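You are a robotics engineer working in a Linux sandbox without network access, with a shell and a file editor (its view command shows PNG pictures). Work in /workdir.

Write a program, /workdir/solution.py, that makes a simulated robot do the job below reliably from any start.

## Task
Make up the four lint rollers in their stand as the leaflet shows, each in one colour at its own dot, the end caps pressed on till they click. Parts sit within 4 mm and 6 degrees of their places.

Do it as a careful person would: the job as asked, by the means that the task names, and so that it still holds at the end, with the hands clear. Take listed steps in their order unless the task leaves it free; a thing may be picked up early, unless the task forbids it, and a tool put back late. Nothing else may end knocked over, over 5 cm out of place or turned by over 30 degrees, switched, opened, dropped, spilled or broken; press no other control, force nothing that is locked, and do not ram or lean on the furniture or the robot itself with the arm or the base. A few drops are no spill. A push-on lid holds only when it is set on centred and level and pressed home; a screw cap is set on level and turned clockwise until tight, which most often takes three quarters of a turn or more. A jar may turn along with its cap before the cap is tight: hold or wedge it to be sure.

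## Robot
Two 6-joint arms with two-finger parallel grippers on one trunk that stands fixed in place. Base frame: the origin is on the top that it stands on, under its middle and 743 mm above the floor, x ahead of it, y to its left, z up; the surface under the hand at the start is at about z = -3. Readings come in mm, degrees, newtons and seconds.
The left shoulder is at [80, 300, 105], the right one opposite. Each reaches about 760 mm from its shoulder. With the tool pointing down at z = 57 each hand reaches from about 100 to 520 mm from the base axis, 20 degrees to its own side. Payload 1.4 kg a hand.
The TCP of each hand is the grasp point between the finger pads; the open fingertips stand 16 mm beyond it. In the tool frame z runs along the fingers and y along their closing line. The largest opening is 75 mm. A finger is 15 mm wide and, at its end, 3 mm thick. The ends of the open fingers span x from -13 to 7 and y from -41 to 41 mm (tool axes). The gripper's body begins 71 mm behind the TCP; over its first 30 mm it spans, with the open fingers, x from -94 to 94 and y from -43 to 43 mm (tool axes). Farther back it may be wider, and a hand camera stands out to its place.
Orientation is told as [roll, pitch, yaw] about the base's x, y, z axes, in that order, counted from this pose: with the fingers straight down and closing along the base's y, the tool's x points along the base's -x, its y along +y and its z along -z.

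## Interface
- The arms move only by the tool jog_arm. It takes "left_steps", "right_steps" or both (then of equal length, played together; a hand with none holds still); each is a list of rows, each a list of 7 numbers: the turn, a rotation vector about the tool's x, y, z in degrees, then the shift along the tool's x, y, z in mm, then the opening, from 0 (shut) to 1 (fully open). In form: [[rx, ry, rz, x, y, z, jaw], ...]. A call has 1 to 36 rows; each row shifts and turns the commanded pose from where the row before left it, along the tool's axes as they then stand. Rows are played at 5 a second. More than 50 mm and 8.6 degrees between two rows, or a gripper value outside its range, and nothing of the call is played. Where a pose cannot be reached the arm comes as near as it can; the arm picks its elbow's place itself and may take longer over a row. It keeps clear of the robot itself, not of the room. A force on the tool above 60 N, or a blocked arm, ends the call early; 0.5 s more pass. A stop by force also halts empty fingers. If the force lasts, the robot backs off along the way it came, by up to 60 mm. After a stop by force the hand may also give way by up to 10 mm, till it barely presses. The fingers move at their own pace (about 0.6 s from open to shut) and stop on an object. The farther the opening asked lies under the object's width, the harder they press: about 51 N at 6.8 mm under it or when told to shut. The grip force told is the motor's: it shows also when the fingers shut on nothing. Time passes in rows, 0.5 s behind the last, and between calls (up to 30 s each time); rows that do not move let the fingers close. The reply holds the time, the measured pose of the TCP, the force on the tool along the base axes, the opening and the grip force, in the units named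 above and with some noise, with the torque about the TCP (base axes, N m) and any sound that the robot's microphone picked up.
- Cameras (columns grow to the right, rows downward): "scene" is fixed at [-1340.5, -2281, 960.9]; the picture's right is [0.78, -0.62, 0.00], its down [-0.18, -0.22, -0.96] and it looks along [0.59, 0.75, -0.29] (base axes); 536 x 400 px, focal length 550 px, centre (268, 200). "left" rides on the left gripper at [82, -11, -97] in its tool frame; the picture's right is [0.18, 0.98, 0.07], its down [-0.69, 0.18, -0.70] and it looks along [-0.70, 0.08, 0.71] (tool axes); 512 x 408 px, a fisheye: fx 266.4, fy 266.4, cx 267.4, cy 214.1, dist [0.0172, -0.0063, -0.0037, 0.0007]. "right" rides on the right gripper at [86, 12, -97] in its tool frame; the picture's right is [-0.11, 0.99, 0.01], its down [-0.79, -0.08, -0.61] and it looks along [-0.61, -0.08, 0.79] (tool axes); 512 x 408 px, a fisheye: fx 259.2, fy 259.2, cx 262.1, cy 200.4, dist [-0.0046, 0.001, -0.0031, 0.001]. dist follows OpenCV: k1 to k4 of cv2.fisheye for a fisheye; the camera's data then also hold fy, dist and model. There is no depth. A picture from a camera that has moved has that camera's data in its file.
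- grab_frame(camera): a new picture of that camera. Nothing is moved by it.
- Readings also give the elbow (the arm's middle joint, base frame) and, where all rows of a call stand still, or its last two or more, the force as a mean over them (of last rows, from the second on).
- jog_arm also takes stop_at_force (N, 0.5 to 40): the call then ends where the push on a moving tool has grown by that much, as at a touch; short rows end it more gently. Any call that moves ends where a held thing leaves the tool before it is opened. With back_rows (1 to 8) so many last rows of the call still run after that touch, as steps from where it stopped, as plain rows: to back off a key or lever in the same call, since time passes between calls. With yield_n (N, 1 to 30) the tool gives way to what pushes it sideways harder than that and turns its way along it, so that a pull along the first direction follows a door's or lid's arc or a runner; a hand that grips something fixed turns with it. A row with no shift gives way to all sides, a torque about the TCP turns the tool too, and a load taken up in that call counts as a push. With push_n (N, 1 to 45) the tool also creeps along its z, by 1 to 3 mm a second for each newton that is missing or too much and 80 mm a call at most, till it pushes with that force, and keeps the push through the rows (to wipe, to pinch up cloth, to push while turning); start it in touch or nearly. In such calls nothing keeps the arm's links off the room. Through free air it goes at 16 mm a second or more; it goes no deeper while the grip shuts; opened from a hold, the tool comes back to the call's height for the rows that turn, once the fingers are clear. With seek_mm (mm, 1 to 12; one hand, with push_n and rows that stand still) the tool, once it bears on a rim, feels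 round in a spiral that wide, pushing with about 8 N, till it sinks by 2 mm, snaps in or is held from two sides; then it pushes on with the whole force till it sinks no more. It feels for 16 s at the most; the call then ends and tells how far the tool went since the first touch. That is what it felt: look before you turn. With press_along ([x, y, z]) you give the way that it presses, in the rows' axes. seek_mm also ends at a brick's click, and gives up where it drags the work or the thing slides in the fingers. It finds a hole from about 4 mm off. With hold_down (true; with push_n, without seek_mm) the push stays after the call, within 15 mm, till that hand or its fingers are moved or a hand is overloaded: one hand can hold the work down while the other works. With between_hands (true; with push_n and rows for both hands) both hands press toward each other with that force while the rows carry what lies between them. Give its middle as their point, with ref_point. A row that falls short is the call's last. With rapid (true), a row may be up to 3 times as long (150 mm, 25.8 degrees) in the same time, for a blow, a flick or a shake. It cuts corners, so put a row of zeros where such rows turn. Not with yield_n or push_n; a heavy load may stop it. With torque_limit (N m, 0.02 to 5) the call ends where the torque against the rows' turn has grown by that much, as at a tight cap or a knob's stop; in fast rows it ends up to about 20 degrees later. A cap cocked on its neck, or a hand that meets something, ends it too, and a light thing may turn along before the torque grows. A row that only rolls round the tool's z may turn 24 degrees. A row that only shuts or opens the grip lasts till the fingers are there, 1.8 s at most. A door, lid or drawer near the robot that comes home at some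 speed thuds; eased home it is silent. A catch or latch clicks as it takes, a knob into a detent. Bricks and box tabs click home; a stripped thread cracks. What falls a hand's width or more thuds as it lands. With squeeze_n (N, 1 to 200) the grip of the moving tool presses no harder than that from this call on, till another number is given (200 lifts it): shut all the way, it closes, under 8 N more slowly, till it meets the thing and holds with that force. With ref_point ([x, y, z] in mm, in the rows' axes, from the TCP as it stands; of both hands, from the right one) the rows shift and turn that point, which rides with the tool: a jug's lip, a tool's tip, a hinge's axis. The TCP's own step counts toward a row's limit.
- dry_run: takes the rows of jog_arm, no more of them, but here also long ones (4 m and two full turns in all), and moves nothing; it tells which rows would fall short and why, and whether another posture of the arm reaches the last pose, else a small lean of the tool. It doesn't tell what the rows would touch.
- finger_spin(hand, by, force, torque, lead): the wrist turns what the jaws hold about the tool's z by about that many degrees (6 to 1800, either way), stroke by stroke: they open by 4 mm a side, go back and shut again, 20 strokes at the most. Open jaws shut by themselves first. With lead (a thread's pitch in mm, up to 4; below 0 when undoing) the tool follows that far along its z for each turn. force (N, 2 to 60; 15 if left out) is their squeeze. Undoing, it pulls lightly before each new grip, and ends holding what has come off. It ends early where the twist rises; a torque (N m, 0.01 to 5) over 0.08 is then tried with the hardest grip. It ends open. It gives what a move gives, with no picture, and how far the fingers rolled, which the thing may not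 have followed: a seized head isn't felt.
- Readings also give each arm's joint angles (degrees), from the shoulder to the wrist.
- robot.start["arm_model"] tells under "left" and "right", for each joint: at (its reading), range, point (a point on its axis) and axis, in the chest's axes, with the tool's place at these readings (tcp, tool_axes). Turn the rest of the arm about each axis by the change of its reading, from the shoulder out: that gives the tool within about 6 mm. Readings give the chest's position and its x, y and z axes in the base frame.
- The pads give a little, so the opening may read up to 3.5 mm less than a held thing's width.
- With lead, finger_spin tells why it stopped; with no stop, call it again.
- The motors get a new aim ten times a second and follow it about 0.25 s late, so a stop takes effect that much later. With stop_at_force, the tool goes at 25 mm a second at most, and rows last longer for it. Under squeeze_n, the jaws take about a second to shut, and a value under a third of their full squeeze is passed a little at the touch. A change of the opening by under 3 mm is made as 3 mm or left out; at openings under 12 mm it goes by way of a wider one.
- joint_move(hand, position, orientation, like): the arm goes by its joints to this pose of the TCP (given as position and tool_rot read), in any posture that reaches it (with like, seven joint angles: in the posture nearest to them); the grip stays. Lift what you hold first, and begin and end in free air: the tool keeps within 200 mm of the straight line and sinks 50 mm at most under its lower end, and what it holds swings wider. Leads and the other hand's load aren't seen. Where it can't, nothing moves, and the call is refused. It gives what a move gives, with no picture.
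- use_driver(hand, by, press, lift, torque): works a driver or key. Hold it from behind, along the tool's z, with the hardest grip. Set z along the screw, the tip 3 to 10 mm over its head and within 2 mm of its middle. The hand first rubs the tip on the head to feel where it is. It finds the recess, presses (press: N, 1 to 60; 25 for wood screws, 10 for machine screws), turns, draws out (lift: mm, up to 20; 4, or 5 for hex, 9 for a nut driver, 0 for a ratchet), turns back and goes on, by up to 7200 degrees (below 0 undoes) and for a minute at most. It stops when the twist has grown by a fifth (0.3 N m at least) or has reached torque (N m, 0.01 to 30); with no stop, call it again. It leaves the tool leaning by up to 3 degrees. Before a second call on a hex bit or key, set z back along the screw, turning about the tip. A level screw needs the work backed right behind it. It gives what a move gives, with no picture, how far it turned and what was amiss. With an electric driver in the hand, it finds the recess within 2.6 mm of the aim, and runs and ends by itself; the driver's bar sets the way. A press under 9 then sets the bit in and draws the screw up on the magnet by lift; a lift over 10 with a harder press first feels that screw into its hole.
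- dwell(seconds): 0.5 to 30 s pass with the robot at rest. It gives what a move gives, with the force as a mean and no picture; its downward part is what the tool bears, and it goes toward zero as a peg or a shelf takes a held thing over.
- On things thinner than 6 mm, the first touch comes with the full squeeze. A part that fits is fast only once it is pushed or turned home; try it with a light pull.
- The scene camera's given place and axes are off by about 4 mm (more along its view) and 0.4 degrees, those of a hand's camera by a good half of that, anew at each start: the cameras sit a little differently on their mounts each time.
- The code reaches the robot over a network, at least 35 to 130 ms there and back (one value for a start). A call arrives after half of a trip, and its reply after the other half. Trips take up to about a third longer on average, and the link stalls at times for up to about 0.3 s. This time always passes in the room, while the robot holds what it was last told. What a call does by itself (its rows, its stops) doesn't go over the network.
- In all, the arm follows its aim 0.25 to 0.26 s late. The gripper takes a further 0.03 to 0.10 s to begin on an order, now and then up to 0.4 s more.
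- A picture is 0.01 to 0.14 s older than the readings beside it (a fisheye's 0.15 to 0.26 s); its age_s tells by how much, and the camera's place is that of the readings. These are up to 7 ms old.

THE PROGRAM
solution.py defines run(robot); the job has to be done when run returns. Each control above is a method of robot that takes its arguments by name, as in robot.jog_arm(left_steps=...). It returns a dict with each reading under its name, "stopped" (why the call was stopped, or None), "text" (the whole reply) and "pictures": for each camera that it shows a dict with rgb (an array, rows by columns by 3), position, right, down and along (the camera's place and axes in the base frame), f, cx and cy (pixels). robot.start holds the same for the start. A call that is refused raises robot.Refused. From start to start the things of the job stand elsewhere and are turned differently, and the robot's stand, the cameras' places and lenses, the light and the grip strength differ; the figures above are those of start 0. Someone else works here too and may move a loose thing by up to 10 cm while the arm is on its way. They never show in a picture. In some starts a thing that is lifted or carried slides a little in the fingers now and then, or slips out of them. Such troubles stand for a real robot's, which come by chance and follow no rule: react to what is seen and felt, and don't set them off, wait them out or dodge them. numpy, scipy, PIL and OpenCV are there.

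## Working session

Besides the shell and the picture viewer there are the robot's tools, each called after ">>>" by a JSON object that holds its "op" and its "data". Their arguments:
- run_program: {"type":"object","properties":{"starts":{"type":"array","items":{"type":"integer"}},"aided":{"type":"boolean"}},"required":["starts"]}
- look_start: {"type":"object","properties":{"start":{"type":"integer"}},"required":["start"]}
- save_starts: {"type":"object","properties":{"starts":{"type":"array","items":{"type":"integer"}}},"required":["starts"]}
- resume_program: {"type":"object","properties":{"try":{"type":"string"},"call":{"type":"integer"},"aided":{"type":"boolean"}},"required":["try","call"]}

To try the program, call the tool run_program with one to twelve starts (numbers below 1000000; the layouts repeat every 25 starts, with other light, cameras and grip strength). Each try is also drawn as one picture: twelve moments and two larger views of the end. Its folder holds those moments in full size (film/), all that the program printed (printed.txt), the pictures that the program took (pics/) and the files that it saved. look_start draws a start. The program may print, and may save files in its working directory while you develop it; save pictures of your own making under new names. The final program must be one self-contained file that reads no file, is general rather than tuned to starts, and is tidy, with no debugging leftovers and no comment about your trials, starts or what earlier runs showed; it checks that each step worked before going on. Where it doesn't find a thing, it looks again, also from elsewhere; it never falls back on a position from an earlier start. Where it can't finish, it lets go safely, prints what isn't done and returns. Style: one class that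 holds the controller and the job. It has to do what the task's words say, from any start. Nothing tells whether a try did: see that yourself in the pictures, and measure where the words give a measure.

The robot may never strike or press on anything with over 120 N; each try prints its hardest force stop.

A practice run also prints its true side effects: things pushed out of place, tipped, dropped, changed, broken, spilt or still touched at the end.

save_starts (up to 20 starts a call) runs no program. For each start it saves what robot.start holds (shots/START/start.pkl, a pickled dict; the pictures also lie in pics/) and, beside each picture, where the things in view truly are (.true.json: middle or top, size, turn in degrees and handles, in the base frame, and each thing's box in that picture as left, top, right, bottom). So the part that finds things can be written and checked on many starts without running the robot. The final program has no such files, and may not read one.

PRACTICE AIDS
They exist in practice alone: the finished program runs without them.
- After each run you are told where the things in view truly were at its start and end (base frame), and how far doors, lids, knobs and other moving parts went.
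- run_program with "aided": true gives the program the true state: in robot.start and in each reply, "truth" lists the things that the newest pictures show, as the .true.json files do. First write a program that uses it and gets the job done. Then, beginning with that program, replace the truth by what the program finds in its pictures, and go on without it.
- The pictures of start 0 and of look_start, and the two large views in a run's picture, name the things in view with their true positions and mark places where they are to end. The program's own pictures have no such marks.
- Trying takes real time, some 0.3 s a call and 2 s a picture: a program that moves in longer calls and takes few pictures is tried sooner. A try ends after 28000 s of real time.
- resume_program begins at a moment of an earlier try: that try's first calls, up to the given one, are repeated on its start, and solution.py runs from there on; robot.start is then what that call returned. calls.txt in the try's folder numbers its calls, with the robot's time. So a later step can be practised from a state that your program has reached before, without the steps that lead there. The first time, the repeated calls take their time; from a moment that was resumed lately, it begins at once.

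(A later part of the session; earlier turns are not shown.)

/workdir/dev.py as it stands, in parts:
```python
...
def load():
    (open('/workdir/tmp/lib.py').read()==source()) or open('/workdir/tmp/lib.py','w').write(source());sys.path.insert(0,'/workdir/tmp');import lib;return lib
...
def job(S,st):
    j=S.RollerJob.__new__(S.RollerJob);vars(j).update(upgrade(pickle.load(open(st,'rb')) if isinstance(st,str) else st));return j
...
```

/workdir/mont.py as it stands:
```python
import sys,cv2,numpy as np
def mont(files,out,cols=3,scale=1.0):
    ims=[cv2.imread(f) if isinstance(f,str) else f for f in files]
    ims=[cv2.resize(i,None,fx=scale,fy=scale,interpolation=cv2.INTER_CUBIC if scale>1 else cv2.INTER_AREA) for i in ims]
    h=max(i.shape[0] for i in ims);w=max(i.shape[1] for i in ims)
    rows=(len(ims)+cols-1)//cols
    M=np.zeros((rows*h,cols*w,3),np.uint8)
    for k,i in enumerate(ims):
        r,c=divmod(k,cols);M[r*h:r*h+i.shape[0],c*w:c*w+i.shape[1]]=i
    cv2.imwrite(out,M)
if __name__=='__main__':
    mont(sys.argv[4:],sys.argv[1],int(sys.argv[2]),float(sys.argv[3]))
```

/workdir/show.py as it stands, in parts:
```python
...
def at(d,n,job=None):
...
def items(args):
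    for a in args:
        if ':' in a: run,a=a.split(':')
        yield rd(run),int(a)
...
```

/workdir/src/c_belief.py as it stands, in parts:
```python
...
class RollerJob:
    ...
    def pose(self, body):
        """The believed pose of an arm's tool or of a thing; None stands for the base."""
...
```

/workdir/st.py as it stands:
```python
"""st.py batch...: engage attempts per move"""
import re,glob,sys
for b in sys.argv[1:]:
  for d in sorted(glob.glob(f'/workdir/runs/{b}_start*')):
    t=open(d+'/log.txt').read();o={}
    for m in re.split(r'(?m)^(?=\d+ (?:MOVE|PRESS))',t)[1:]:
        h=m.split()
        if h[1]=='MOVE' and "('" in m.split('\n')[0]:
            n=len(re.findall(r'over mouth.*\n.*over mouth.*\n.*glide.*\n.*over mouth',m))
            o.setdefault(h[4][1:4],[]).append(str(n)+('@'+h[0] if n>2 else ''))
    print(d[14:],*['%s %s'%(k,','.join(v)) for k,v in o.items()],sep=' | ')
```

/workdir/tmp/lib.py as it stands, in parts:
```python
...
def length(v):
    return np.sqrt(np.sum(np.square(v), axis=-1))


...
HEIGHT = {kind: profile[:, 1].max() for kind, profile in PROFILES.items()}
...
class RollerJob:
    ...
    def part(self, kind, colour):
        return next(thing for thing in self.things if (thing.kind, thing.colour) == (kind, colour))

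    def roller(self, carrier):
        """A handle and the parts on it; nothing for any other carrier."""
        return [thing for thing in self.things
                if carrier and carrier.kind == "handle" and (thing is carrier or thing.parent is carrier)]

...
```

View /workdir/tmp/a.png

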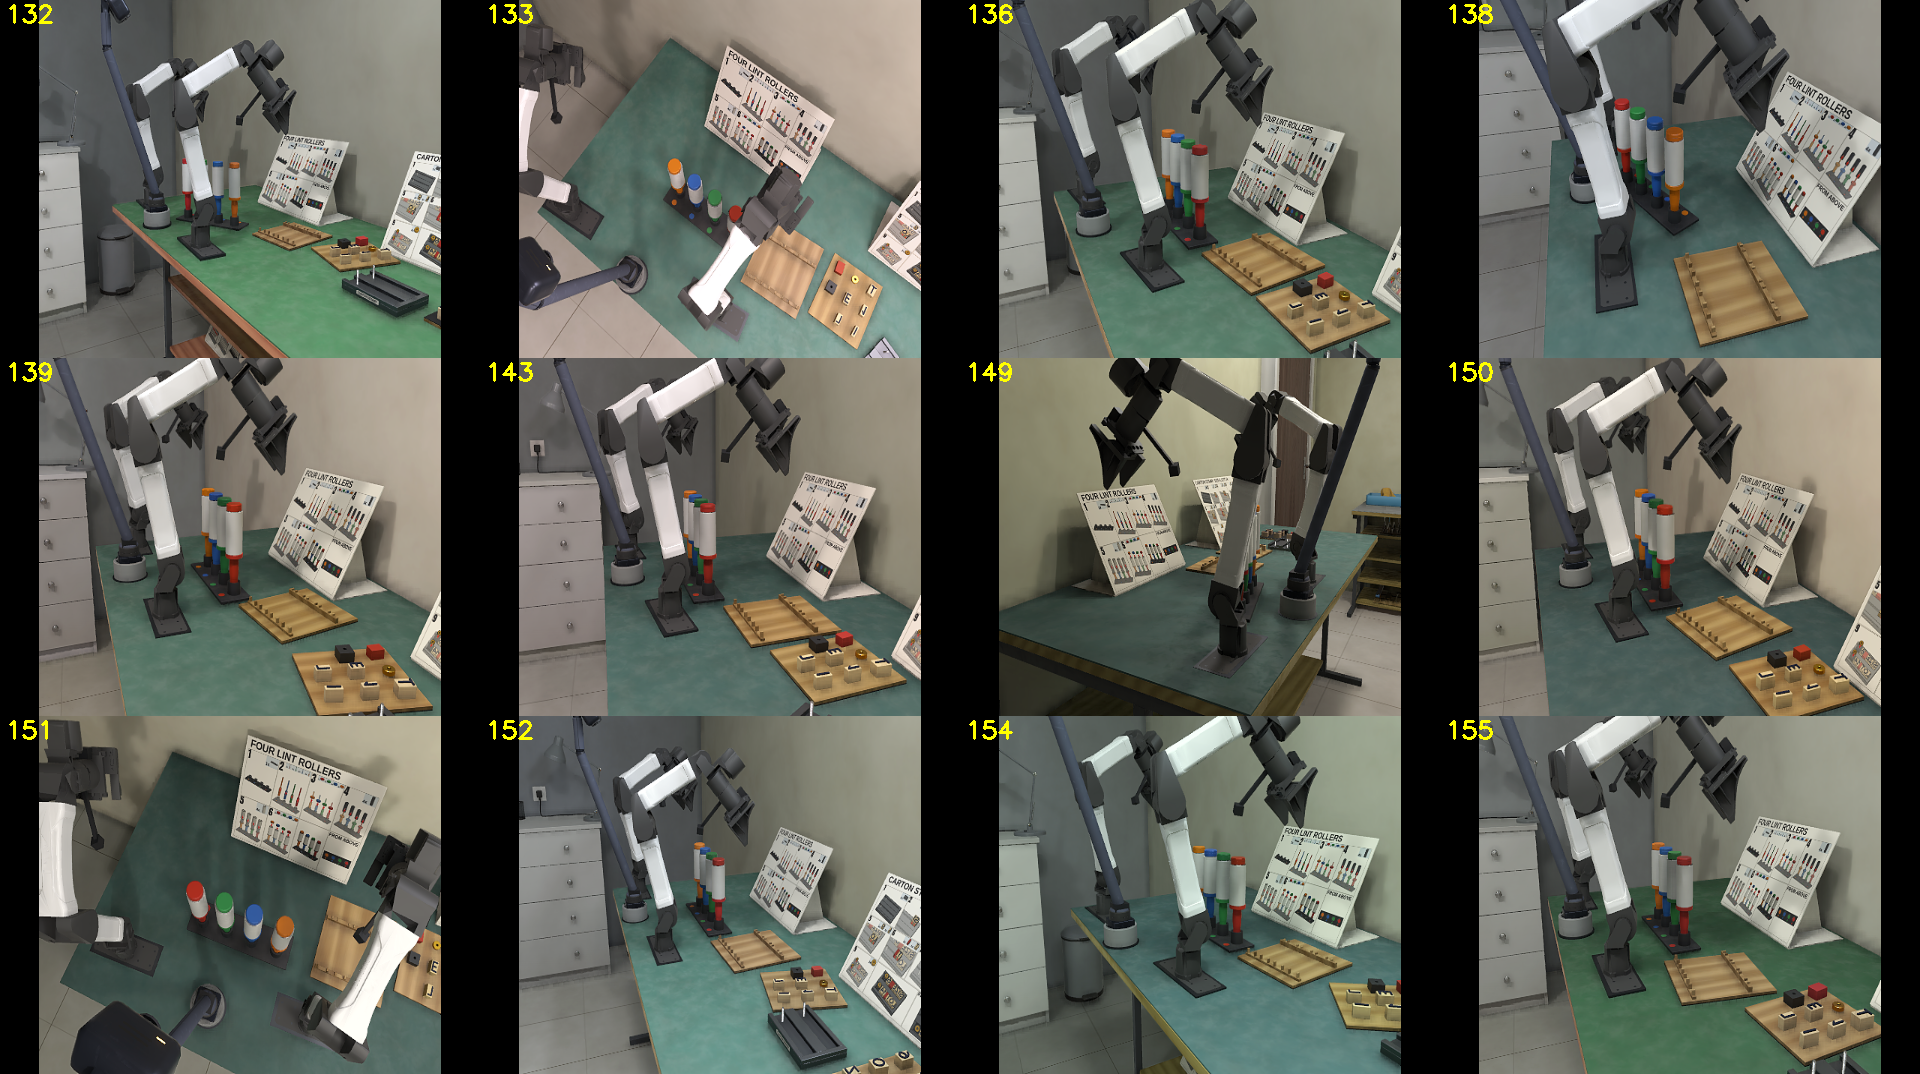

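```bash
cd /workdir && awk '$1>=205 && $1<=245' runs/042_start149/log.txt | sed "s/array//g" | cut -c1-170; echo; awk '$1>=770 && $1<=1000' runs/042_start143/log.txt | sed "s/array//g" | grep -v 'glide' | uniq | cut -c1-140 | head -120
```

```text
206   look right seen 3 missed ('| held', True) [209.89   1.82 -29.66] [-0.99 -0.    0.15]
207    glide [148.   31.3 262.8] err [ 0.7 -0.7 -1.1] F [1.6, -1.0, 0.5]
209   look right seen 3 missed ('| held', True) [210.26   2.1  -31.31] [-0.99 -0.01  0.16]
210   look left seen 6 missed ('| held', None) [210.27   2.1  -31.29] [-0.99 -0.01  0.16]
211    glide [144.5  32.9 265.4] err [-0.4 -0.5 -1.7] F [0.3, -2.5, -2.9]
212    glide [148.4  31.9 257.4] err [-1.   0.1 -0.6] F [-0.8, -0.2, 1.3]
212     over mouth 2.4 [-0.97 -0.41]
212     over mouth 2.4 [-0.97 -0.41]
213    glide [147.4  32.  243.4] err [ 0.2 -0.3 -0.4] F [-0.4, 0.8, 0.8]
213     over mouth -11.4 [-0.9  -0.96]
213     over mouth -11.4 [-0.9  -0.96]
214   look right seen 4 missed ('| held', True) [210.75   1.97 -31.07] [-0.99 -0.    0.15]
215   look left seen 7 missed ('| held', True) [207.16   3.55 -37.76] [-0.98 -0.01  0.2 ]
215     over mouth -9.5 [-4.75 -7.38]
216    glide [147.9  30.6 261.4] err [-0.   0.5 -2.1] F [0.0, 0.4, -3.6]
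218   look right seen 3 missed ('| held', True) [207.31   3.75 -37.8 ] [-0.98 -0.01  0.19]
220   look right seen 3 missed ('| held', True) [207.36   3.83 -37.99] [-0.98 -0.01  0.19]
221   look left seen 6 missed ('| held', None) [207.38   3.83 -37.97] [-0.98 -0.01  0.19]
222    glide [144.2  32.2 263.7] err [ 1.6 -0.4 -4.6] F [1.4, -0.5, -3.2]
223    glide [148.1  31.1 255.7] err [-1.  -0.2 -1.8] F [-0.9, 0.3, 0.2]
223     over mouth 1.2 [-1.91 -1.83]
224    glide [144.2  32.2 263.7] err [ 1.   0.2 -4.4] F [0.9, -0.2, -2.4]
225    glide [149.   32.  255.7] err [-1.8  0.1 -0.5] F [-2.2, 0.1, 1.4]
225     over mouth 2.5 [-1.01  0.19]
225     over mouth 2.5 [-1.01  0.19]
226    glide [147.2  32.2 241.7] err [0.3 0.1 0.3] F [-0.3, -0.4, 1.5]
226     over mouth -10.7 [-0.72  0.36]
226     over mouth -10.7 [-0.72  0.36]
227   look right seen 3 missed ('| held', True) [206.16   3.54 -36.73] [-0.98 -0.01  0.18]
228   look left seen 6 missed ('| held', None) [206.16   3.54 -36.72] [-0.98 -0.01  0.18]
228     over mouth -9.7 [-0.11  1.09]
228     over mouth -9.7 [-0.11  1.09]
229    glide [148.5  32.  220.5] err [-1.2 -0.1  7.3] F [-1.1, 0.0, 1.9]
230  jaws [25.72] 25.5 0.1
231    glide [136.2 -15.5 217.1] err [-0.  -0.3  1.9] F [-0.7, 1.2, 0.3]
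233   look left seen 6 missed
234   look right seen 3 missed
238   look right seen 13 missed
241   look right seen 13 missed
241 SETBACK the green handle is not seen in its seat ['carry_out', 'carry_out', 'set_down']
241 MOVE t=342 real=492 bhandle right ('handle', 'blue') merit 2.8 lean 85 h 114 slide 0 [ 271. -220.   26.] [ 97. -37.  78. -30.  60.  11.]

773   look left seen 15 missed ('| held', True) [48.92 -0.38 37.97] [-0.78  0.01 -0.62]
776   look left seen 15 missed ('| held', True) [48.95 -0.36 37.98] [-0.78  0.01 -0.63]
777   look right seen 13 missed ('| held', True) [48.78 -0.29 38.39] [-0.78  0.01 -0.63]
779     over mouth 1.3 [1.02 0.95]
781     over mouth 0.1 [0.97 0.25]
783     over mouth 1.4 [-0.35  0.57]
784     over mouth -12.2 [-0.37  0.81]
785   look left seen 15 missed ('| held', True) [48.79 -0.3  38.3 ] [-0.78  0.01 -0.63]
786   look right seen 13 missed ('| held', True) [48.69 -0.27 38.43] [-0.77  0.01 -0.63]
786     over mouth -12.0 [-0.19  0.75]
790  jaws [63.55] 63.6 0.0
793   look left seen 15 missed
794   look right seen 12 missed
794     over mouth -98.9 [ 0.1  -0.74]
794  placed -0.13944546103487343 [ 0.1  -0.74 -0.  ] tilt 0.1
794 MOVE t=1216 real=1718 rcap right ('cap', 'red') merit 3.7 lean 45 h 19 slide 0 [337. -20.  -1.] [ 31. -53.  24.  75.   1.   1.]
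801   look right seen 5 missed
805   look right seen 6 missed
808  jaws [ 0 30] 40.9 27.0
811   look right seen 3 missed ('| held', True) [ 9.64 -0.05 18.41] [-0.71  0.   -0.71]
815   look right seen 14 missed ('| held', True) [ 9.5   0.02 18.71] [-0.71  0.   -0.71]
818   look right seen 16 missed ('| held', True) [ 9.44  0.03 18.82] [-0.71  0.   -0.71]
819   look left seen 14 missed ('| held', True) [ 9.36  0.02 19.  ] [-0.71 -0.   -0.71]
821     over mouth 2.4 [-0.11 -0.47]
822     over mouth 0.2 [3.99 2.13]
825   look right seen 16 missed ('| held', True) [ 9.29  0.   19.07] [-0.71  0.   -0.71]
827   look right seen 16 missed ('| held', True) [ 9.3   0.01 19.05] [-0.71  0.   -0.71]
828   look left seen 14 missed ('| held', True) [ 9.27  0.   19.1 ] [-0.71  0.   -0.71]
830     over mouth 4.4 [0.36 0.71]
831     over mouth 0.2 [4.06 2.95]
836   look right seen 16 missed ('| held', True) [ 9.44  0.08 18.88] [-0.71 -0.   -0.71]
837   look left seen 13 missed ('| held', True) [ 9.3   0.06 19.04] [-0.71 -0.   -0.71]
839     over mouth 2.8 [ 0.28 -0.49]
840     over mouth -0.0 [4.35 1.87]
843   look right seen 16 missed ('| held', True) [ 9.21  0.05 19.2 ] [-0.71 -0.   -0.71]
845   look right seen 16 missed ('| held', True) [ 9.15  0.06 19.29] [-0.71 -0.   -0.71]
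846   look left seen 14 missed ('| held', True) [ 9.22  0.08 19.1 ] [-0.7  -0.   -0.71]
848     over mouth 2.6 [0.26 0.43]
849     over mouth -0.1 [5.61 3.47]
852   look right seen 16 missed ('| held', True) [ 9.3   0.05 19.05] [-0.71 -0.   -0.71]
854   look right seen 16 missed ('| held', True) [ 9.29  0.05 19.06] [-0.71 -0.   -0.71]
855   look left seen 14 missed ('| held', True) [ 9.19  0.03 19.17] [-0.71 -0.   -0.71]
857     over mouth 3.3 [-0.53 -0.27]
858     over mouth 0.0 [3.27 2.24]
863   look right seen 16 missed ('| held', True) [ 9.32  0.03 18.96] [-0.71 -0.   -0.71]
864   look left seen 13 missed ('| held', True) [ 9.27  0.02 18.95] [-0.71 -0.   -0.71]
866     over mouth 3.7 [ 0.56 -1.  ]
867     over mouth 0.2 [4.32 1.14]
870   look right seen 16 missed ('| held', True) [ 9.25  0.02 19.12] [-0.71 -0.   -0.71]
872   look right seen 16 missed ('| held', True) [ 9.2   0.04 19.19] [-0.71  0.   -0.71]
873   look left seen 13 missed ('| held', True) [ 9.22  0.04 19.05] [-0.71  0.   -0.71]
875     over mouth 3.2 [-0.11  1.59]
876     over mouth 0.2 [4.81 4.8 ]
879   look right seen 16 missed ('| held', True) [ 9.33  0.04 19.03] [-0.71 -0.   -0.71]
881   look right seen 16 missed ('| held', True) [ 9.34  0.03 19.01] [-0.71 -0.   -0.71]
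882   look left seen 13 missed ('| held', True) [ 9.25  0.02 19.02] [-0.71 -0.   -0.71]
884     over mouth 3.8 [-0.16 -0.35]
885     over mouth 0.3 [3.44 2.23]
890   look right seen 16 missed ('| held', True) [ 9.27  0.05 19.11] [-0.71 -0.   -0.7 ]
891   look left seen 13 missed ('| held', True) [ 9.21  0.03 19.14] [-0.71 -0.   -0.7 ]
893     over mouth 3.0 [0.4 0.7]
894     over mouth 0.4 [4.16 3.12]
897   look right seen 16 missed ('| held', True) [ 9.2   0.02 19.22] [-0.71 -0.   -0.71]
899   look right seen 16 missed ('| held', True) [ 9.22  0.03 19.19] [-0.71 -0.   -0.71]
900   look left seen 13 missed ('| held', True) [ 9.21  0.02 19.12] [-0.71 -0.   -0.71]
902     over mouth 3.5 [-0.78  1.3 ]
904     over mouth 2.8 [-1.66 -0.26]
905     over mouth -0.2 [1.92 2.58]
908   look right seen 15 missed ('| held', True) [ 9.27  0.03 19.12] [-0.71 -0.   -0.71]
910   look right seen 16 missed ('| held', True) [ 9.29  0.04 19.1 ] [-0.71 -0.   -0.71]
911   look left seen 14 missed ('| held', True) [ 9.23  0.03 19.1 ] [-0.71 -0.   -0.71]
913     over mouth 3.0 [ 0.52 -1.03]
914     over mouth 0.2 [4.27 1.21]
919   look right seen 16 missed ('| held', True) [ 9.17  0.08 19.22] [-0.71 -0.   -0.71]
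920   look left seen 13 missed ('| held', True) [ 9.1   0.06 19.23] [-0.71 -0.   -0.71]
922     over mouth 2.9 [0.81 1.43]
923     over mouth 0.3 [5.86 3.68]
926   look right seen 16 missed ('| held', True) [ 9.24  0.02 19.16] [-0.71 -0.   -0.71]
928   look right seen 16 missed ('| held', True) [ 9.27  0.02 19.11] [-0.71 -0.   -0.71]
929   look left seen 13 missed ('| held', True) [ 9.2   0.01 19.12] [-0.71 -0.   -0.71]
931     over mouth 3.4 [-1.65 -0.9 ]
932     over mouth -0.0 [1.81 1.45]
935   look right seen 16 missed ('| held', True) [ 9.24  0.03 19.18] [-0.71 -0.   -0.71]
937   look right seen 16 missed ('| held', True) [ 9.25  0.04 19.16] [-0.71 -0.   -0.71]
938   look left seen 13 missed ('| held', True) [ 9.25  0.05 19.07] [-0.71 -0.   -0.71]
940     over mouth 3.0 [ 1.99 -0.6 ]
941     over mouth -5.4 [ 2.51 -0.45]
942   look right seen 18 missed ('| held', True) [ 9.29  0.06 19.04] [-0.71 -0.   -0.71]
943   look left seen 12 missed ('| held', True) [ 9.28  0.06 19.02] [-0.71 -0.   -0.71]
943     over mouth -4.9 [4.38 0.1 ]
944 SETBACK the red cap does not go on ['carry_out', 'carry_out', 'set_down', 'engage']
948   look right seen 4 missed ('| held', True) [ 9.24  0.07 18.84] [-0.71 -0.   -0.71]
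948     over mouth 16.8 [-1.38 -0.37]
950  jaws [57.92] 57.8 0.1
953   look left seen 13 missed
954   look right seen 5 missed
954     over mouth -0.2 [-0.65  0.97]
954 MOVE t=1391 real=2097 rcap right ('cap', 'red') merit 3.0 lean 45 h 19 slide 0 [336. -19.  -2.] [ 20. -53.  24.  75. -11. -12.]
958   look right seen 5 missed
961   look right seen 6 missed
964  jaws [ 0 30] 41.0 26.3
967   look right seen 4 missed ('| held', True) [ 8.67  0.01 17.7 ] [-0.7   0.   -0.71]
971   look right seen 16 missed ('| held', True) [ 8.71  0.09 17.66] [-0.7   0.   -0.71]
974   look right seen 17 missed ('| held', True) [ 8.72  0.11 17.63] [-0.7  -0.   -0.71]
975   look left seen 10 missed ('| held', True) [ 9.03  0.15 17.12] [-0.7   0.   -0.71]
977     over mouth 3.7 [-0.45 -0.13]
978     over mouth 0.3 [3.98 2.67]
981   look right seen 17 missed ('| held', True) [ 8.89  0.16 17.35] [-0.7  -0.   -0.71]
983   look right seen 17 missed ('| held', True) [ 8.87  0.15 17.39] [-0.7  -0.   -0.71]
984   look left seen 11 missed ('| held', True) [ 9.04  0.17 17.02] [-0.7  -0.   -0.71]
986     over mouth 2.0 [-0.64 -0.18]
987     over mouth 0.4 [5.18 1.53]
992   look right seen 17 missed ('| held', True) [ 9.05  0.15 17.04] [-0.7   0.   -0.71]
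993   look left seen 11 missed ('| held', True) [ 9.07  0.14 16.96] [-0.7   0.   -0.71]
995     over mouth 3.2 [ 0.01 -0.05]
996     over mouth 0.6 [5.22 1.77]
999   look right seen 17 missed ('| held', True) [ 8.94  0.13 17.28] [-0.7   0.   -0.71]
```

```bash
cd /workdir && awk '$1>=998 && $1<=1090' runs/042_start143/log.txt | sed "s/array//g" | grep -v 'look' | uniq | cut -c1-140 | head -60;  awk '$1>=815 && $1<=832' runs/042_start143/log.txt | grep glide; python st.py 040 042; cat show.py; cat > t125.py <<'E'
from show import *
for d,n in items(['042_143:818','042_143:819','042_143:864','042_143:938','042_143:942','042_143:943']):
    j,v=at(d,n);h=j.part('handle','red');p,R=j.pose(h)
    print(n,'handle',h.p,'top',p+R[:,2]*211*j.scale,'tilt',R[:2,2]*57.3,[(t.kind,t.p[:2],t.R[:2,2]*57.3) for t in j.roller(h)[1:]],'cam',v.p.round())
E
python t125.py
```

```text
1003    glide [ 167.7 -234.2  249. ] err [1.4 0.4 0.3] F [1.7, -2.2, -1.8]
1004    glide [ 170.4 -237.   241.1] err [ 0.   0.9 -0.2] F [-0.8, 2.1, 1.9]
1004     over mouth 2.8 [0.36 1.34]
1005    glide [ 170.6 -236.1  232.4] err [4.4 2.3 6.2] F [-0.2, -1.2, 4.1]
1005     over mouth 0.6 [5.43 3.86]
1006    glide [ 170.  -237.5  247.1] err [-0.9  1.2 -0.7] F [-1.1, 1.8, -2.7]
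1012    glide [ 167.4 -234.2  249.1] err [-1.   0.2 -2.2] F [0.4, -1.1, -2.2]
1013    glide [ 169.  -237.7  241.1] err [-0.3  0.9 -0.8] F [-0.9, 1.1, 1.3]
1013     over mouth 2.2 [-1.1   0.69]
1014    glide [ 168.9 -236.8  232.4] err [5.  1.9 6. ] F [0.3, 0.2, 3.6]
1014     over mouth 0.4 [4.67 2.81]
1015    glide [ 169.7 -237.5  247.1] err [-0.3  0.2 -0.4] F [-0.3, 1.5, -2.2]
1021    glide [ 167.5 -234.5  249.1] err [-1.2 -0.1 -0.6] F [0.4, -1.3, -1.6]
1022    glide [ 170.6 -238.3  241.1] err [-0.1  0.2  1.2] F [-1.8, 1.4, 1.7]
1022     over mouth 4.1 [ 0.59 -0.22]
1023    glide [ 170.6 -238.1  232.4] err [4.2 1.5 6.1] F [0.1, 0.3, 3.5]
1023     over mouth 0.6 [5.42 1.49]
1024    glide [ 169.8 -237.8  247.1] err [-0.6 -0.6  1.1] F [-0.5, -0.1, -2.1]
1030    glide [ 167.4 -234.5  249.3] err [ 0.1 -0.2 -0.1] F [0.0, 0.0, -3.0]
1031    glide [ 169.5 -236.9  241.3] err [-0.1 -0.2 -0.5] F [-0.8, 2.0, 1.9]
1031     over mouth 2.5 [-0.44  0.76]
1032    glide [ 169.6 -237.   232.6] err [4.7 1.7 5.9] F [-0.1, -0.3, 3.8]
1032     over mouth 0.4 [5.06 2.75]
1033    glide [ 169.7 -237.8  247.3] err [-0.4  0.7 -0.8] F [-0.1, 0.0, -3.4]
1039    glide [ 167.6 -234.7  249.2] err [-0.  -0.2 -0.2] F [0.6, -1.2, -2.8]
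1040    glide [ 169.4 -239.   241.3] err [ 0.   0.8 -0.2] F [-0.9, 1.9, 0.2]
1040     over mouth 2.9 [-0.43 -0.13]
1041    glide [ 169.5 -238.2  232.5] err [4.6 1.5 6.1] F [-0.1, 0.2, 2.8]
1041     over mouth 0.5 [4.82 1.58]
1042    glide [ 169.9 -238.   247.3] err [-0.1  0.4 -0.4] F [-0.6, -0.1, -2.9]
1048    glide [ 167.5 -235.   249.2] err [-0.2  0.3 -0.4] F [-0.2, -2.0, -2.4]
1049    glide [ 171.1 -237.8  241.3] err [0.  0.5 0.2] F [-0.3, 1.7, 1.6]
1049     over mouth 3.1 [1.11 0.93]
1050    glide [ 171.2 -237.3  232.6] err [ 0.4  0.3 -0. ] F [-1.3, 0.5, 1.9]
1050     over mouth -5.8 [1.51 1.22]
1052     over mouth -5.3 [3.11 0.19]
1053  jaws [57.93] 58.0 0.1
1054    glide [ 151.  -251.1  257.6] err [-1.5  1.4 -1.1] F [0.7, -0.9, -2.1]
1057     over mouth -5.8 [ 0.49 -0.08]
1057  placed -0.1071721595506038 [ 0.49 -0.08 -0.  ] tilt 0.2
1057 PRESS red
1062    glide [ 175.7 -227.2  255.2] err [0.2 0.1 0.9] F [0.3, -5.6, 3.3]
1066    glide [ 175.6 -227.3  249.2] err [ 0.3 -0.3  1.3] F [1.3, -5.0, 3.5]
1067    glide [ 175.6 -227.3  249.2] err [ 0.2 -0.1  3.4] F [-1.3, 4.7, -2.8]
1068    glide [ 175.6 -227.3  249.2] err [-0.2  0.2  3.5] F [-0.2, -1.1, 2.3]
1069    glide [ 175.6 -227.3  249.2] err [ 0.3 -1.4  0.9] F [-0.3, 0.3, 2.2]
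1070    glide [ 175.6 -227.3  249.2] err [ 0.1 -0.5 -2. ] F [1.9, -4.7, 2.5]
1071    glide [ 175.6 -227.3  242.2] err [ 0.2 -0.6  2.9] F [1.7, -5.1, 3.6]
1072    push [ 204.  -224.7  227. ] [0.4, -2.8, 4.0] [ 0.   0.2  1.7  3.1  0.2 -0.1] 48.0
1073    push [ 203.1 -224.5  225.4] [-0.1, -1.0, 7.3] [ 0.1  1.6  2.8  6.6  0.4 -0.3] 52.0
1074   !! jog_arm heard: snap
1074    push [ 203.4 -222.7  222.1] [-0.3, -1.1, 11.6] [ 0.1  3.3  3.3 10.2  0.5 -0.4] 55.0
1075    push [ 204.4 -223.9  226.6] [0.7, -3.4, 2.0] [-0.1 -0.6 -0.7  0.2 -0.1  0. ] 44.0
1076    glide [ 175.6 -227.3  273.2] err [-0.4  0.8  2.2] F [-1.4, 5.3, -4.3]
1079 MOVE t=1521 real=2383 gcap right ('cap', 'green') merit 4.3 lean 40 h 20 slide 0 [ 437. -203.   -2.] [ 43. -37.  19.  69.  -8.  -8.]
1084    glide [ 422.2 -207.1   28.7] err [0.6 0.6 2.1] F [-2.0, -1.8, -0.6]
1087    glide [ 430.9 -204.9   17.9] err [-0.5  0.6  1.1] F [-3.1, -0.6, 0.0]
1088  jaws [ 0 30] 40.7 27.4
1089    glide [ 431.7 -203.8   65.8] err [-0.3  1.  -1.9] F [0.9, 0.6, -2.5]
816    glide [ 168.1 -236.8  248.5] err [-0.7 -0.3  1. ] F [0.5, 0.3, 1.4]
820    glide [ 165.9 -233.4  250.6] err [ 0.2 -0.6 -0.2] F [0.1, -1.8, -2.6]
821    glide [ 167.8 -236.9  242.6] err [-0.  -0.5 -0.6] F [-1.9, 1.6, 1.2]
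822    glide [ 167.9 -237.5  233.9] err [3.6 2.3 5.7] F [-0.3, -0.3, 2.9]
823    glide [ 167.8 -236.9  248.6] err [ 0.4 -0.3  0.6] F [0.7, -0.9, -2.4]
829    glide [ 165.9 -233.6  250.6] err [ 0.8 -0.5  0.1] F [1.0, -0.8, -2.9]
830    glide [ 167.9 -237.1  242.7] err [0.3 0.8 1.4] F [-1.3, 1.1, 2.6]
831    glide [ 168.2 -236.3  233.9] err [3.1 1.9 5.7] F [0.2, 0.2, 4.0]
832    glide [ 167.8 -237.1  248.7] err [-0.5 -0.6 -0.6] F [-1.7, -0.6, -3.2]
040_start109 | han 1,1,1,1,1,1 | rin 1,1,1,1 | cor 1,1,1,1 | ref 1,1,1,1 | cap 1,1,1,1
040_start110 | han 1,1,1,1 | rin 1,1,1,1 | cor 1,1,1,1 | ref 1,1,1,1 | cap 1,1,1,1
040_start112 | han 1,1,1,1,1 | rin 1,1,1,1 | cor 1,1,1,1 | ref 1,1,1,1 | cap 1,1,1,1
040_start114 | han 1,1,1,0,0,0,0,0,1 | rin 1,1,0,0,0 | cor 1 | ref 1 | cap 1
040_start115 | han 1,1,1,1,1,1 | rin 0,0,1,1,1,1 | cor 1,1,1,1 | ref 1,1,1,1 | cap 1,1,1,1
040_start116 | han 1,1,1,1,1,1 | rin 1,0,1,1,1 | cor 1,1,1,0,1 | ref 1,1,1,1 | cap 1,1,1,1
040_start117 | han 1,1,1,1 | rin 1,1,1,1 | cor 1,1,1,1 | ref 1,1,1,1 | cap 1,1,1,1
040_start118 | han 1,1,1,1,1,1 | rin 1,1,1,1 | cor 1,1,1,1 | ref 1,1,1,1 | cap 1,1,1,1
040_start119 | han 1,1,2,1,1,1 | rin 1,1,1,1 | cor 1,1,1,1 | ref 1,1,0,1,1 | cap 1,1,1,1
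040_start122 | han 1,1,1,1,1,1 | rin 1,1,1,1 | cor 1,1,1,1 | ref 1,1,1,1 | cap 1,1,1,1
040_start123 | han 1,1,1,1,1 | rin 1,1,1,1 | cor 1,1,1,1 | ref 1,1,0,1,1 | cap 1,1,1,1
040_start124 | han 2,1,2,1,1 | rin 4@281,1,1,1 | cor 1,1,1
042_start132 | han 1,1,1,1,1,1 | rin 1,1,1,1 | cor 1,1,1,1 | ref 1,1,1,1 | cap 1,1,1,1
042_start133 | han 1,2,1,1 | rin 0,1,1,1,1 | cor 1,1,1,1 | ref 1,1,1,0,1 | cap 1,1,1,1
042_start136 | han 1,1,1,1,1,1 | rin 0,1,1,1,1 | cor 1,1,1,1 | ref 3@636,1,0,1,1 | cap 1,1,1,1
042_start138 | han 1,1,1,1,1 | rin 1,1,1,1 | cor 1,1,1,1 | ref 1,1,1,1 | cap 1,1,1,1
042_start139 | han 1,1,1,1,1 | rin 1,1,1,1 | cor 1,1,1,1 | ref 1,1,1,1 | cap 1,1,1,1
042_start143 | han 1,1,1,1,1,1 | rin 1,1,1,1 | cor 1,1,1,1 | ref 1,1,1,1 | cap 14@794,9@954,1,1,1
042_start149 | han 1,1,1,2,1,1 | rin 1,1,1,1 | cor 1,1,1,1 | ref 1,1,1,1 | cap 0,1,1,1,1
042_start150 | han 1,1,1,1,1,1 | rin 1,1,0,1,1 | cor 1,1,1,1 | ref 1,1,1,1 | cap 1,1,1,1
042_start151 | han 1,1,1,1,1 | rin 1,1,1,1 | cor 1,1,1,1 | ref 1,1,1,1 | cap 1,1,1,1
042_start152 | han 1,1,0,1,1 | rin 1,1,1,1 | cor 1,1,1,0,1 | ref 1,1,1,1 | cap 1,1,1,1
042_start154 | han 1,1,1,1 | rin 1,1,1,1 | cor 1,1,1,1 | ref 1,1,1,1 | cap 1,1,1,1
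042_start155 | han 1,1,1,1 | rin 1,1,1,1 | cor 1,1,1,1 | ref 1,1,1,1 | cap 1,1,1,1
"""show.py run:n ... : overlays of logged pictures (after studying them); run like 022_0; a bare n keeps the run"""
from dev import *
from mont import mont
import os
S=load()
def at(d,n,job=None):
    fs=sorted(glob.glob(d+'/v*.pkl'));f=min(fs,key=lambda f:abs(int(f[-8:-4])-n))
    st,h,pic=pickle.load(open(f,'rb'));j=S.RollerJob.__new__(S.RollerJob);vars(j).update(upgrade(st));j.robot=S.Record(grab_frame=lambda camera:{'pictures':{camera:pic}})
    if not hasattr(j.arms[h],'palettes'):
        import t1
        job=job or t1.setup(d if os.path.exists(d+'/log.pkl') else rd('017_1'))[1]
        for k in j.arms: j.arms[k].palettes=getattr(job.arms[k],'palettes',[])
    for a in j.arms.values(): vars(a).setdefault('failures',[])
    return j,j.picture(j.arms[h])
def rd(x): return glob.glob('/workdir/runs/'+(x.replace('_','_start') if '_' in x else x+'*'))[0]
def items(args):
    for a in args:
        if ':' in a: run,a=a.split(':')
        yield rd(run),int(a)
if __name__=='__main__':
    k=float(os.environ.get('K',1.5));ims=[]
    for d,n in items(sys.argv[1:]):
        j,v=at(d,n);j.study(v);im=overlay(S,j,v,k)[int(float(os.environ.get('TOP',100))*k):].copy();cv2.putText(im,str(n),(5,20),0,0.7,(0,0,255),2);ims.append(im)
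    mont(ims,'tmp/a.png',min(len(ims),int(os.environ.get('C',2))),1)
818 handle [-118.28   -8.18   10.91] top [ 174.08 -233.78  219.61] tilt [-0.53  0.16] [('ring', array([-0.02,  0.18]), array([0.23, 0.35])), ('core', array([1.16, 3.99]), array([ 0.94, -1.62])), ('refill', array([-0.13, -2.88]), array([-0.11, -0.53]))] cam [  47. -282.  264.]
819 handle [-118.27   -8.16   10.91] top [ 174.12 -233.8   219.62] tilt [-0.52  0.17] [('ring', array([-0.02,  0.18]), array([0.23, 0.35])), ('core', array([1.46, 4.09]), array([ 0.85, -1.73])), ('refill', array([-0.06, -2.76]), array([-0.08, -0.58]))] cam [ 59. 100. 259.]
864 handle [-118.41   -7.75   10.93] top [ 173.83 -234.06  219.65] tilt [-0.51  0.22] [('ring', array([-0.02,  0.18]), array([0.22, 0.34])), ('core', array([2.08, 3.43]), array([ 0.5 , -1.25])), ('refill', array([-0.48, -1.62]), array([ 0.51, -1.39]))] cam [ 58.  98. 259.]
938 handle [-117.71   -8.57   10.94] top [ 174.13 -234.55  219.66] tilt [-0.73  0.01] [('ring', array([-0.02,  0.18]), array([0.22, 0.34])), ('core', array([3.03, 2.83]), array([ 0.29, -1.01])), ('refill', array([-0.1 , -1.72]), array([ 0.35, -1.  ]))] cam [ 58.  98. 259.]
942 handle [-117.73   -8.61   10.94] top [ 174.17 -234.35  219.66] tilt [-0.7   0.02] [('ring', array([-0.02,  0.18]), array([0.22, 0.34])), ('core', array([3.04, 2.81]), array([ 0.3 , -1.03])), ('refill', array([-0.13, -1.78]), array([ 0.33, -0.96]))] cam [  50. -284.  248.]
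943 handle [-117.73   -8.47   10.95] top [ 172.49 -233.45  219.64] tilt [-1.06  0.32] [('ring', array([-0.02,  0.18]), array([0.22, 0.34])), ('core', array([3.03, 2.92]), array([ 0.3 , -0.94])), ('refill', array([ 0.01, -1.68]), array([ 0.46, -1.16]))] cam [ 58.  98. 259.]
```

```bash
cd /workdir && grep -E 'MOVE' runs/042_start143/log.txt | cut -c1-120 | sed -n 8,22p; cat > t126.py <<'E'
from dev import *
S=load()
last=None
for f in sorted(glob.glob('runs/042_start143/v*.pkl')):
    if not 400<int(f[-8:-4])<830: continue
    st,h,pic=pickle.load(open(f,'rb'));j=job(S,st);hd=j.part('handle','red');p,R=j.pose(hd)
    c=[t for t in j.roller(hd) if t.kind in S.TUBES]
    v=np.r_[(p+R[:,2]*211*j.scale)[:2],*[np.r_[t.p[:2],t.R[:2,2]*57.3] for t in c]]
    if last is None or len(v)!=len(last) or np.abs(v-last).max()>0.5: print(prev if last is not None else '',v);last=v
    prev=f[-8:-4]+h
E
python t126.py; cat > t127.py <<'E'
from dev import *
S=load()
for d in sorted(glob.glob('runs/04[02]_start*')):
    j=job(S,sorted(glob.glob(d+'/c*.pkl'))[-3])
    o={}
    for t in j.things:
        if t.rest=='threaded':
            top=t.p+t.R[:,2]*S.HEIGHT[t.kind]*j.scale
            o.setdefault(t.kind,[]).append('%.1f/%.1f'%(S.length(t.p[:2]),S.length(top[:2])))
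    print(d[-3:],*['%s %s'%(k,' '.join(v)) for k,v in o.items() if k in S.TUBES],sep=' | ')
E
python t127.py; sed -n 260,345p src/c_belief.py
```

```text
337 MOVE t=523 real=701 gring right ('ring', 'green') merit 3.1 lean 45 h 18 slide 10 [351.  83.  -2.] [ 70. -40.  45.  
377 MOVE t=590 real=780 bring right ('ring', 'blue') merit 3.1 lean 30 h 19 slide 40 [335. -83.  -1.] [ 57. -20.  25.  5
416 MOVE t=647 real=842 oring left ('ring', 'orange') merit 3.5 lean 45 h 18 slide 10 [ 336. -244.   -1.] [-62. -16.  37
456 MOVE t=704 real=914 gcore1 right ('core', 'red') merit 3.1 lean 42 h 44 slide 0 [238. 173.  -2.] [ 37. -58.  43.  65
495 MOVE t=766 real=988 gcore3 right ('core', 'green') merit 3.8 lean 50 h 89 slide 0 [312. 167.  -2.] [ 38. -49.  36.  
533 MOVE t=820 real=1065 gcore2 left ('core', 'blue') merit 4.1 lean 42 h 74 slide 0 [107.  61.  -1.] [-68.   2.   6.  3
570 MOVE t=871 real=1150 gcore0 left [270. 260.   0.] merit 2.5 lean 10 h 59 slide 0 [148. 241.  -2.] [-11.  -8.  38.  5
593 MOVE t=916 real=1190 gcore0 left ('core', 'orange') merit 4.2 lean 42 h 59 slide 0 [269. 260.  -2.] [-62. -12.  23. 
632 MOVE t=972 real=1281 grefill2 right ('refill', 'red') merit 3.1 lean 50 h 59 slide 0 [419. -19.  -2.] [ 43. -65.  44
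674 MOVE t=1037 real=1388 grefill3 left ('refill', 'green') merit 3.9 lean 50 h 89 slide 0 [409. 229.  -2.] [-73.  11.  
716 MOVE t=1100 real=1503 grefill1 left ('refill', 'blue') merit 4.2 lean 42 h 74 slide 0 [459. 186.  -2.] [-67.   3.   
756 MOVE t=1160 real=1622 grefill0 left ('refill', 'orange') merit 4.5 lean 50 h 59 slide 0 [522.  84.  -2.] [-62. -18. 
794 MOVE t=1216 real=1718 rcap right ('cap', 'red') merit 3.7 lean 45 h 19 slide 0 [337. -20.  -1.] [ 31. -53.  24.  75.
954 MOVE t=1391 real=2097 rcap right ('cap', 'red') merit 3.0 lean 45 h 19 slide 0 [336. -19.  -2.] [ 20. -53.  24.  75.
1079 MOVE t=1521 real=2383 gcap right ('cap', 'green') merit 4.3 lean 40 h 20 slide 0 [ 437. -203.   -2.] [ 43. -37.  19
 [ 178.13 -234.99]
0486left [ 178.67 -235.04    0.     -0.      0.     -0.  ]
0494left [ 177.15 -232.05    0.06    0.08    0.25   -0.32]
0495right [ 178.22 -235.49    0.73   -0.24   -0.21    0.42]
0515right [ 177.7  -234.92    0.72   -0.24   -0.21    0.41]
0524left [ 177.13 -235.15    0.56   -0.07   -0.03    0.15]
0592left [ 177.33 -234.32    0.56   -0.21   -0.17    0.2 ]
0622left [ 177.93 -234.37    0.65   -0.43   -0.24    0.24]
0632right [ 177.41 -234.67    0.58   -0.49   -0.24    0.29]
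0665right [ 176.19 -234.36    0.54   -0.46   -0.2     0.36]
0666left [ 175.26 -234.35    0.54   -0.38   -0.22    0.3     0.     -0.      0.     -0.  ]
0673left [ 176.83 -235.31    0.61   -0.28   -0.03    0.11   -0.06   -0.21   -0.84   -0.06]
0674right [ 177.6  -235.02    0.27   -0.13   -0.12    0.18    0.64   -0.56   -0.07   -0.42]
0707left [ 176.76 -235.32   -0.01    0.08    0.17   -0.11    0.91   -0.84   -0.05   -0.08]
0715left [ 175.98 -235.65    0.      0.09    0.17   -0.11    0.91   -0.86   -0.06   -0.04]
0739right [ 171.28 -235.42    0.08    0.03    0.13   -0.1     1.35   -4.58    0.31   -1.07]
0747left [ 171.41 -236.05    0.08    0.03    0.13   -0.11    1.42   -5.26    0.01   -0.1 ]
0755left [ 172.81 -235.09    0.06    0.24    0.16   -0.34    1.68   -4.58   -0.07   -0.5 ]
0785left [ 173.45 -234.42   -0.13    3.22    1.45   -1.34    1.59   -4.94   -0.32   -0.38]
0786right [ 173.44 -234.11   -0.21    3.18    1.51   -1.32    0.37   -3.71   -0.25   -0.37]
0793left [ 173.76 -234.09    0.12    3.71    1.65   -1.33    0.26   -3.1    -0.23   -0.47]
0815right [ 174.08 -233.78    1.16    3.99    0.94   -1.62   -0.13   -2.88   -0.11   -0.53]
0825right [ 174.64 -233.74    1.7     3.89    0.57   -1.36   -0.27   -2.38    0.18   -0.83]
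109 | core 0.7/2.7 0.5/0.4 0.4/0.6 1.0/1.8 | refill 0.8/0.9 1.0/1.3 0.7/0.8 1.0/1.1
110 | core 1.0/1.3 1.2/0.8 2.0/0.5 0.2/0.4 | refill 0.9/1.8 0.5/0.9 0.8/1.0 0.5/0.5
112 | core 8.9/1.7 0.4/0.2 1.2/0.5 1.0/0.3 | refill 0.7/0.9 0.6/0.8 0.5/0.1 0.7/0.8
114 | core 0.5/0.8 | refill 0.5/0.8
115 | core 0.4/0.5 0.4/0.7 0.6/2.1 1.2/1.2 | refill 1.2/1.1 1.2/1.1 0.7/0.6 0.1/0.6
116 | core 0.5/0.3 0.4/1.6 0.2/1.6 0.3/0.9 | refill 0.5/1.0 1.4/1.5 0.4/0.4 0.5/0.6
117 | core 2.5/0.5 0.5/0.1 0.6/0.6 0.8/0.3 | refill 0.9/0.8 1.0/0.8 0.6/0.6 0.8/0.9
118 | core 0.7/1.6 1.0/0.7 1.3/0.7 2.9/1.4 | refill 1.0/1.8 0.7/0.5 0.9/0.8 1.2/1.2
119 | core 0.4/0.4 1.3/0.5 2.4/1.3 2.4/1.8 | refill 1.3/1.7 0.5/1.6 1.1/1.0 0.9/1.7
122 | core 1.2/0.9 0.6/0.6 1.6/1.4 1.0/0.9 | refill 0.8/0.2 0.6/0.8 0.5/0.2 1.1/1.2
123 | core 0.3/0.7 2.0/1.7 0.8/0.9 0.8/0.6 | refill 0.9/2.0 1.0/1.1 0.3/0.7 0.1/0.1
124 | core 0.6/0.7 0.4/1.0
132 | core 1.9/0.3 0.9/1.2 0.6/0.4 0.9/1.1 | refill 0.6/0.8 0.6/0.9 0.8/1.2 0.2/0.6
133 | core 0.9/0.6 0.6/0.1 1.1/3.1 0.8/1.3 | refill 0.3/0.5 0.5/0.7 0.6/0.6 1.1/1.1
136 | core 0.6/1.1 0.8/1.2 1.4/0.1 7.8/1.5 | refill 1.0/0.7 1.3/1.1 1.3/1.5 0.5/0.7
138 | core 1.3/0.6 0.6/0.2 0.3/0.6 0.9/0.6 | refill 0.7/0.7 0.9/0.9 0.9/1.3 0.5/0.4
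139 | core 1.1/0.7 1.4/2.3 0.7/1.0 8.6/6.2 | refill 1.3/2.2 1.4/1.6 1.7/2.2 0.5/0.8
143 | core 1.5/1.3 8.1/11.6 1.6/2.9 11.3/11.2 | refill 0.9/1.1 0.9/1.7 1.0/1.3 1.3/1.3
149 | core 2.3/0.5 1.4/1.9 1.4/0.3 0.4/1.1 | refill 0.5/1.0 1.0/1.2 0.7/0.6 0.8/1.7
150 | core 0.5/0.7 1.3/2.3 0.4/0.9 0.7/0.9 | refill 1.0/2.1 1.5/0.9 0.9/2.1 0.5/0.8
151 | core 0.1/0.5 0.4/0.6 1.5/1.4 0.7/0.7 | refill 0.9/1.3 1.0/0.7 0.2/0.3 0.9/0.6
152 | core 0.4/0.4 1.4/0.5 0.1/1.1 1.3/0.8 | refill 0.8/0.8 0.9/0.7 0.8/0.8 0.5/0.8
154 | core 2.1/0.2 0.5/0.4 1.0/0.8 0.4/0.7 | refill 0.8/0.7 0.7/1.6 0.5/0.6 1.0/1.2
155 | core 3.8/0.5 0.9/0.2 1.3/0.5 0.3/0.9 | refill 0.3/0.2 0.5/1.0 1.3/1.1 0.6/0.6
        for attempt in range(4):
            edge = self.expected_edges(view, thing, root @ change)
            if len(edge.pixels) < 14:
                return None
            jacobian = edge.jacobian @ root
            reach = 3 if attempt else int(np.clip(2 * np.percentile(length(jacobian), 90), 3, 30))
            offsets, merit = edge_candidates(view, edge, reach)
            offsets += (jacobian @ change)[:, None]
            starts = change + np.vstack([np.zeros(7), self.random.normal(0, 0.7, (2 * reach - 6, 7))])
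            before = change
            change, offsets, weights = match_edges(jacobian, offsets, merit, starts,
                                                   np.geomspace(max(reach / 3.5, 1.3), 0.6, 7))
            if np.abs(jacobian @ (change - before)).max() < 1.5:
                break
        found = weights > 0.17
        precision = weights * found / 0.3 ** 2 * min(1, 50 / max(found.sum(), 1))
        girth, heights = length(edge.jacobian[:, :3]), edge.points @ self.pose(thing)[1][:, 2]
        flaws = [0.2 * ~edge.creases, 0.15 * edge.normals, 0.03 * girth, 0.002 * girth * (heights - heights.mean()),
                 edge.jacobian[:, :2] * edge.dots[:, None]]
        A = np.column_stack([edge.jacobian, offsets, *flaws])
        normal = A.T * precision @ A + np.diag(np.arange(A.shape[1]) >= 8)
        normal -= normal[:, 8:] @ np.linalg.solve(normal[8:, 8:], normal[8:])
        values, vectors = np.linalg.eigh(normal[:7, :7])
        values, vectors = values[values > 1e-4], vectors[:, values > 1e-4]
        rows = (vectors * np.sqrt(values)).T
        floor = rows * [0.1, 0.1, 0.1, 0.05, 0.05, 0.05, 0.002]
        support = min(found.mean(), 2 * np.mean(found & own_paint(view, edge, offsets - jacobian @ before)))
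        return Record(support=support, count=found.sum(), share=edge.share, edge=edge, found=found,
                      measurement=(rows @ H, vectors.T @ normal[:7, 7] / np.sqrt(values),
                                   np.eye(len(rows)) + floor @ floor.T))

    def dots_agree(self, view, edge):
        """Whether the stand's dots had their colours when they were last in plain view; its sockets all look alike."""
        dots = edge.dots & (unit(view.p - edge.points)[:, 2] > 0.3)
        if dots.sum() >= 16:
            self.stand.dotted = own_paint(view, edge)[dots].mean() > 0.15
        return self.stand.dotted

    def track(self, view, thing, slack):
        """Refine the belief by a thing's outline. True if it is seen, False if it is missing, None if out of view.

        The slack tells how far the thing may have shifted; with much of it, a clear outline is believed anywhere.
        """
        self.place_view(view)
        p, R = self.pose(thing)
        ends = np.array([p + R @ (place + Z * height) * self.scale for profile, place, _ in solids_of(thing)
                         for height in np.linspace(0, profile[:, 1].max(), 4)])
        in_view = sample(view.lit, pixels_of(view, ends)).any() and length(ends - view.p).min() < 520
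        fit = in_view and self.fit_outline(view, thing, slack)
        if not fit or (fit.share < 0.25 and (len(fit.found) < 24 or fit.support < 0.62 or slack > 1)):
            return None
        if thing is self.stand and not self.dots_agree(view, fit.edge):
            return False
        H, miss, noise = fit.measurement
        if fit.support < 0.45 or fit.count < 12 or self.surprise(H, miss, noise) > 30:
            afar = thing.rest == "held" and thing is not view.arm.held
            if afar or slack < 1 or fit.support < 0.62 or fit.share < 0.45 or fit.count < 23:
                painted = thing.colour in COLOURS and own_paint(view, self.expected_edges(view, thing)).mean() > 0.5
                return None if fit.share < 0.6 or len(fit.found) < 30 or painted else False
            self.loosen(thing, slack)
        self.correct(H, miss, noise * max(1, self.surprise(H, miss, noise) / 12) ** 2)
        return True

    def picture(self, arm):
        view = develop(self.robot.grab_frame(camera=arm.hand)["pictures"][arm.hand], self.camera_mount(arm),
                       arm.opening, arm.palettes)
        view.arm, view.reading, view.slack = arm, self.reading, arm.slack
        self.place_view(view)
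        return view

    def study(self, view):
        """Track all things in a picture, those that are best known first, and note what was seen of each.

        Where several are off their places, it may be the camera that is. What is off even so has shifted by itself.
        """
        things = sorted(self.located(), key=lambda thing: np.trace(self.covariance[thing.slot:, thing.slot:][:3, :3]))
        view.seen = {thing.slot: self.track(view, thing, 0.3) for thing in things}
        if sum(view.seen[thing.slot] is False and not thing.missed for thing in things) >= 2:
            self.doubt(view.arm, 7)
            if self.stand.rest:
                self.loosen(self.stand)
            things.sort(key=lambda thing: not view.seen[thing.slot])
            view.seen = {thing.slot: self.track(view, thing, 0.3) for thing in things}
        for thing in self.located():
            seen = view.seen[thing.slot] = view.seen[thing.slot] or self.track(view, thing, 3)
            thing.missed = 0 if seen else thing.missed + (seen is False)
```

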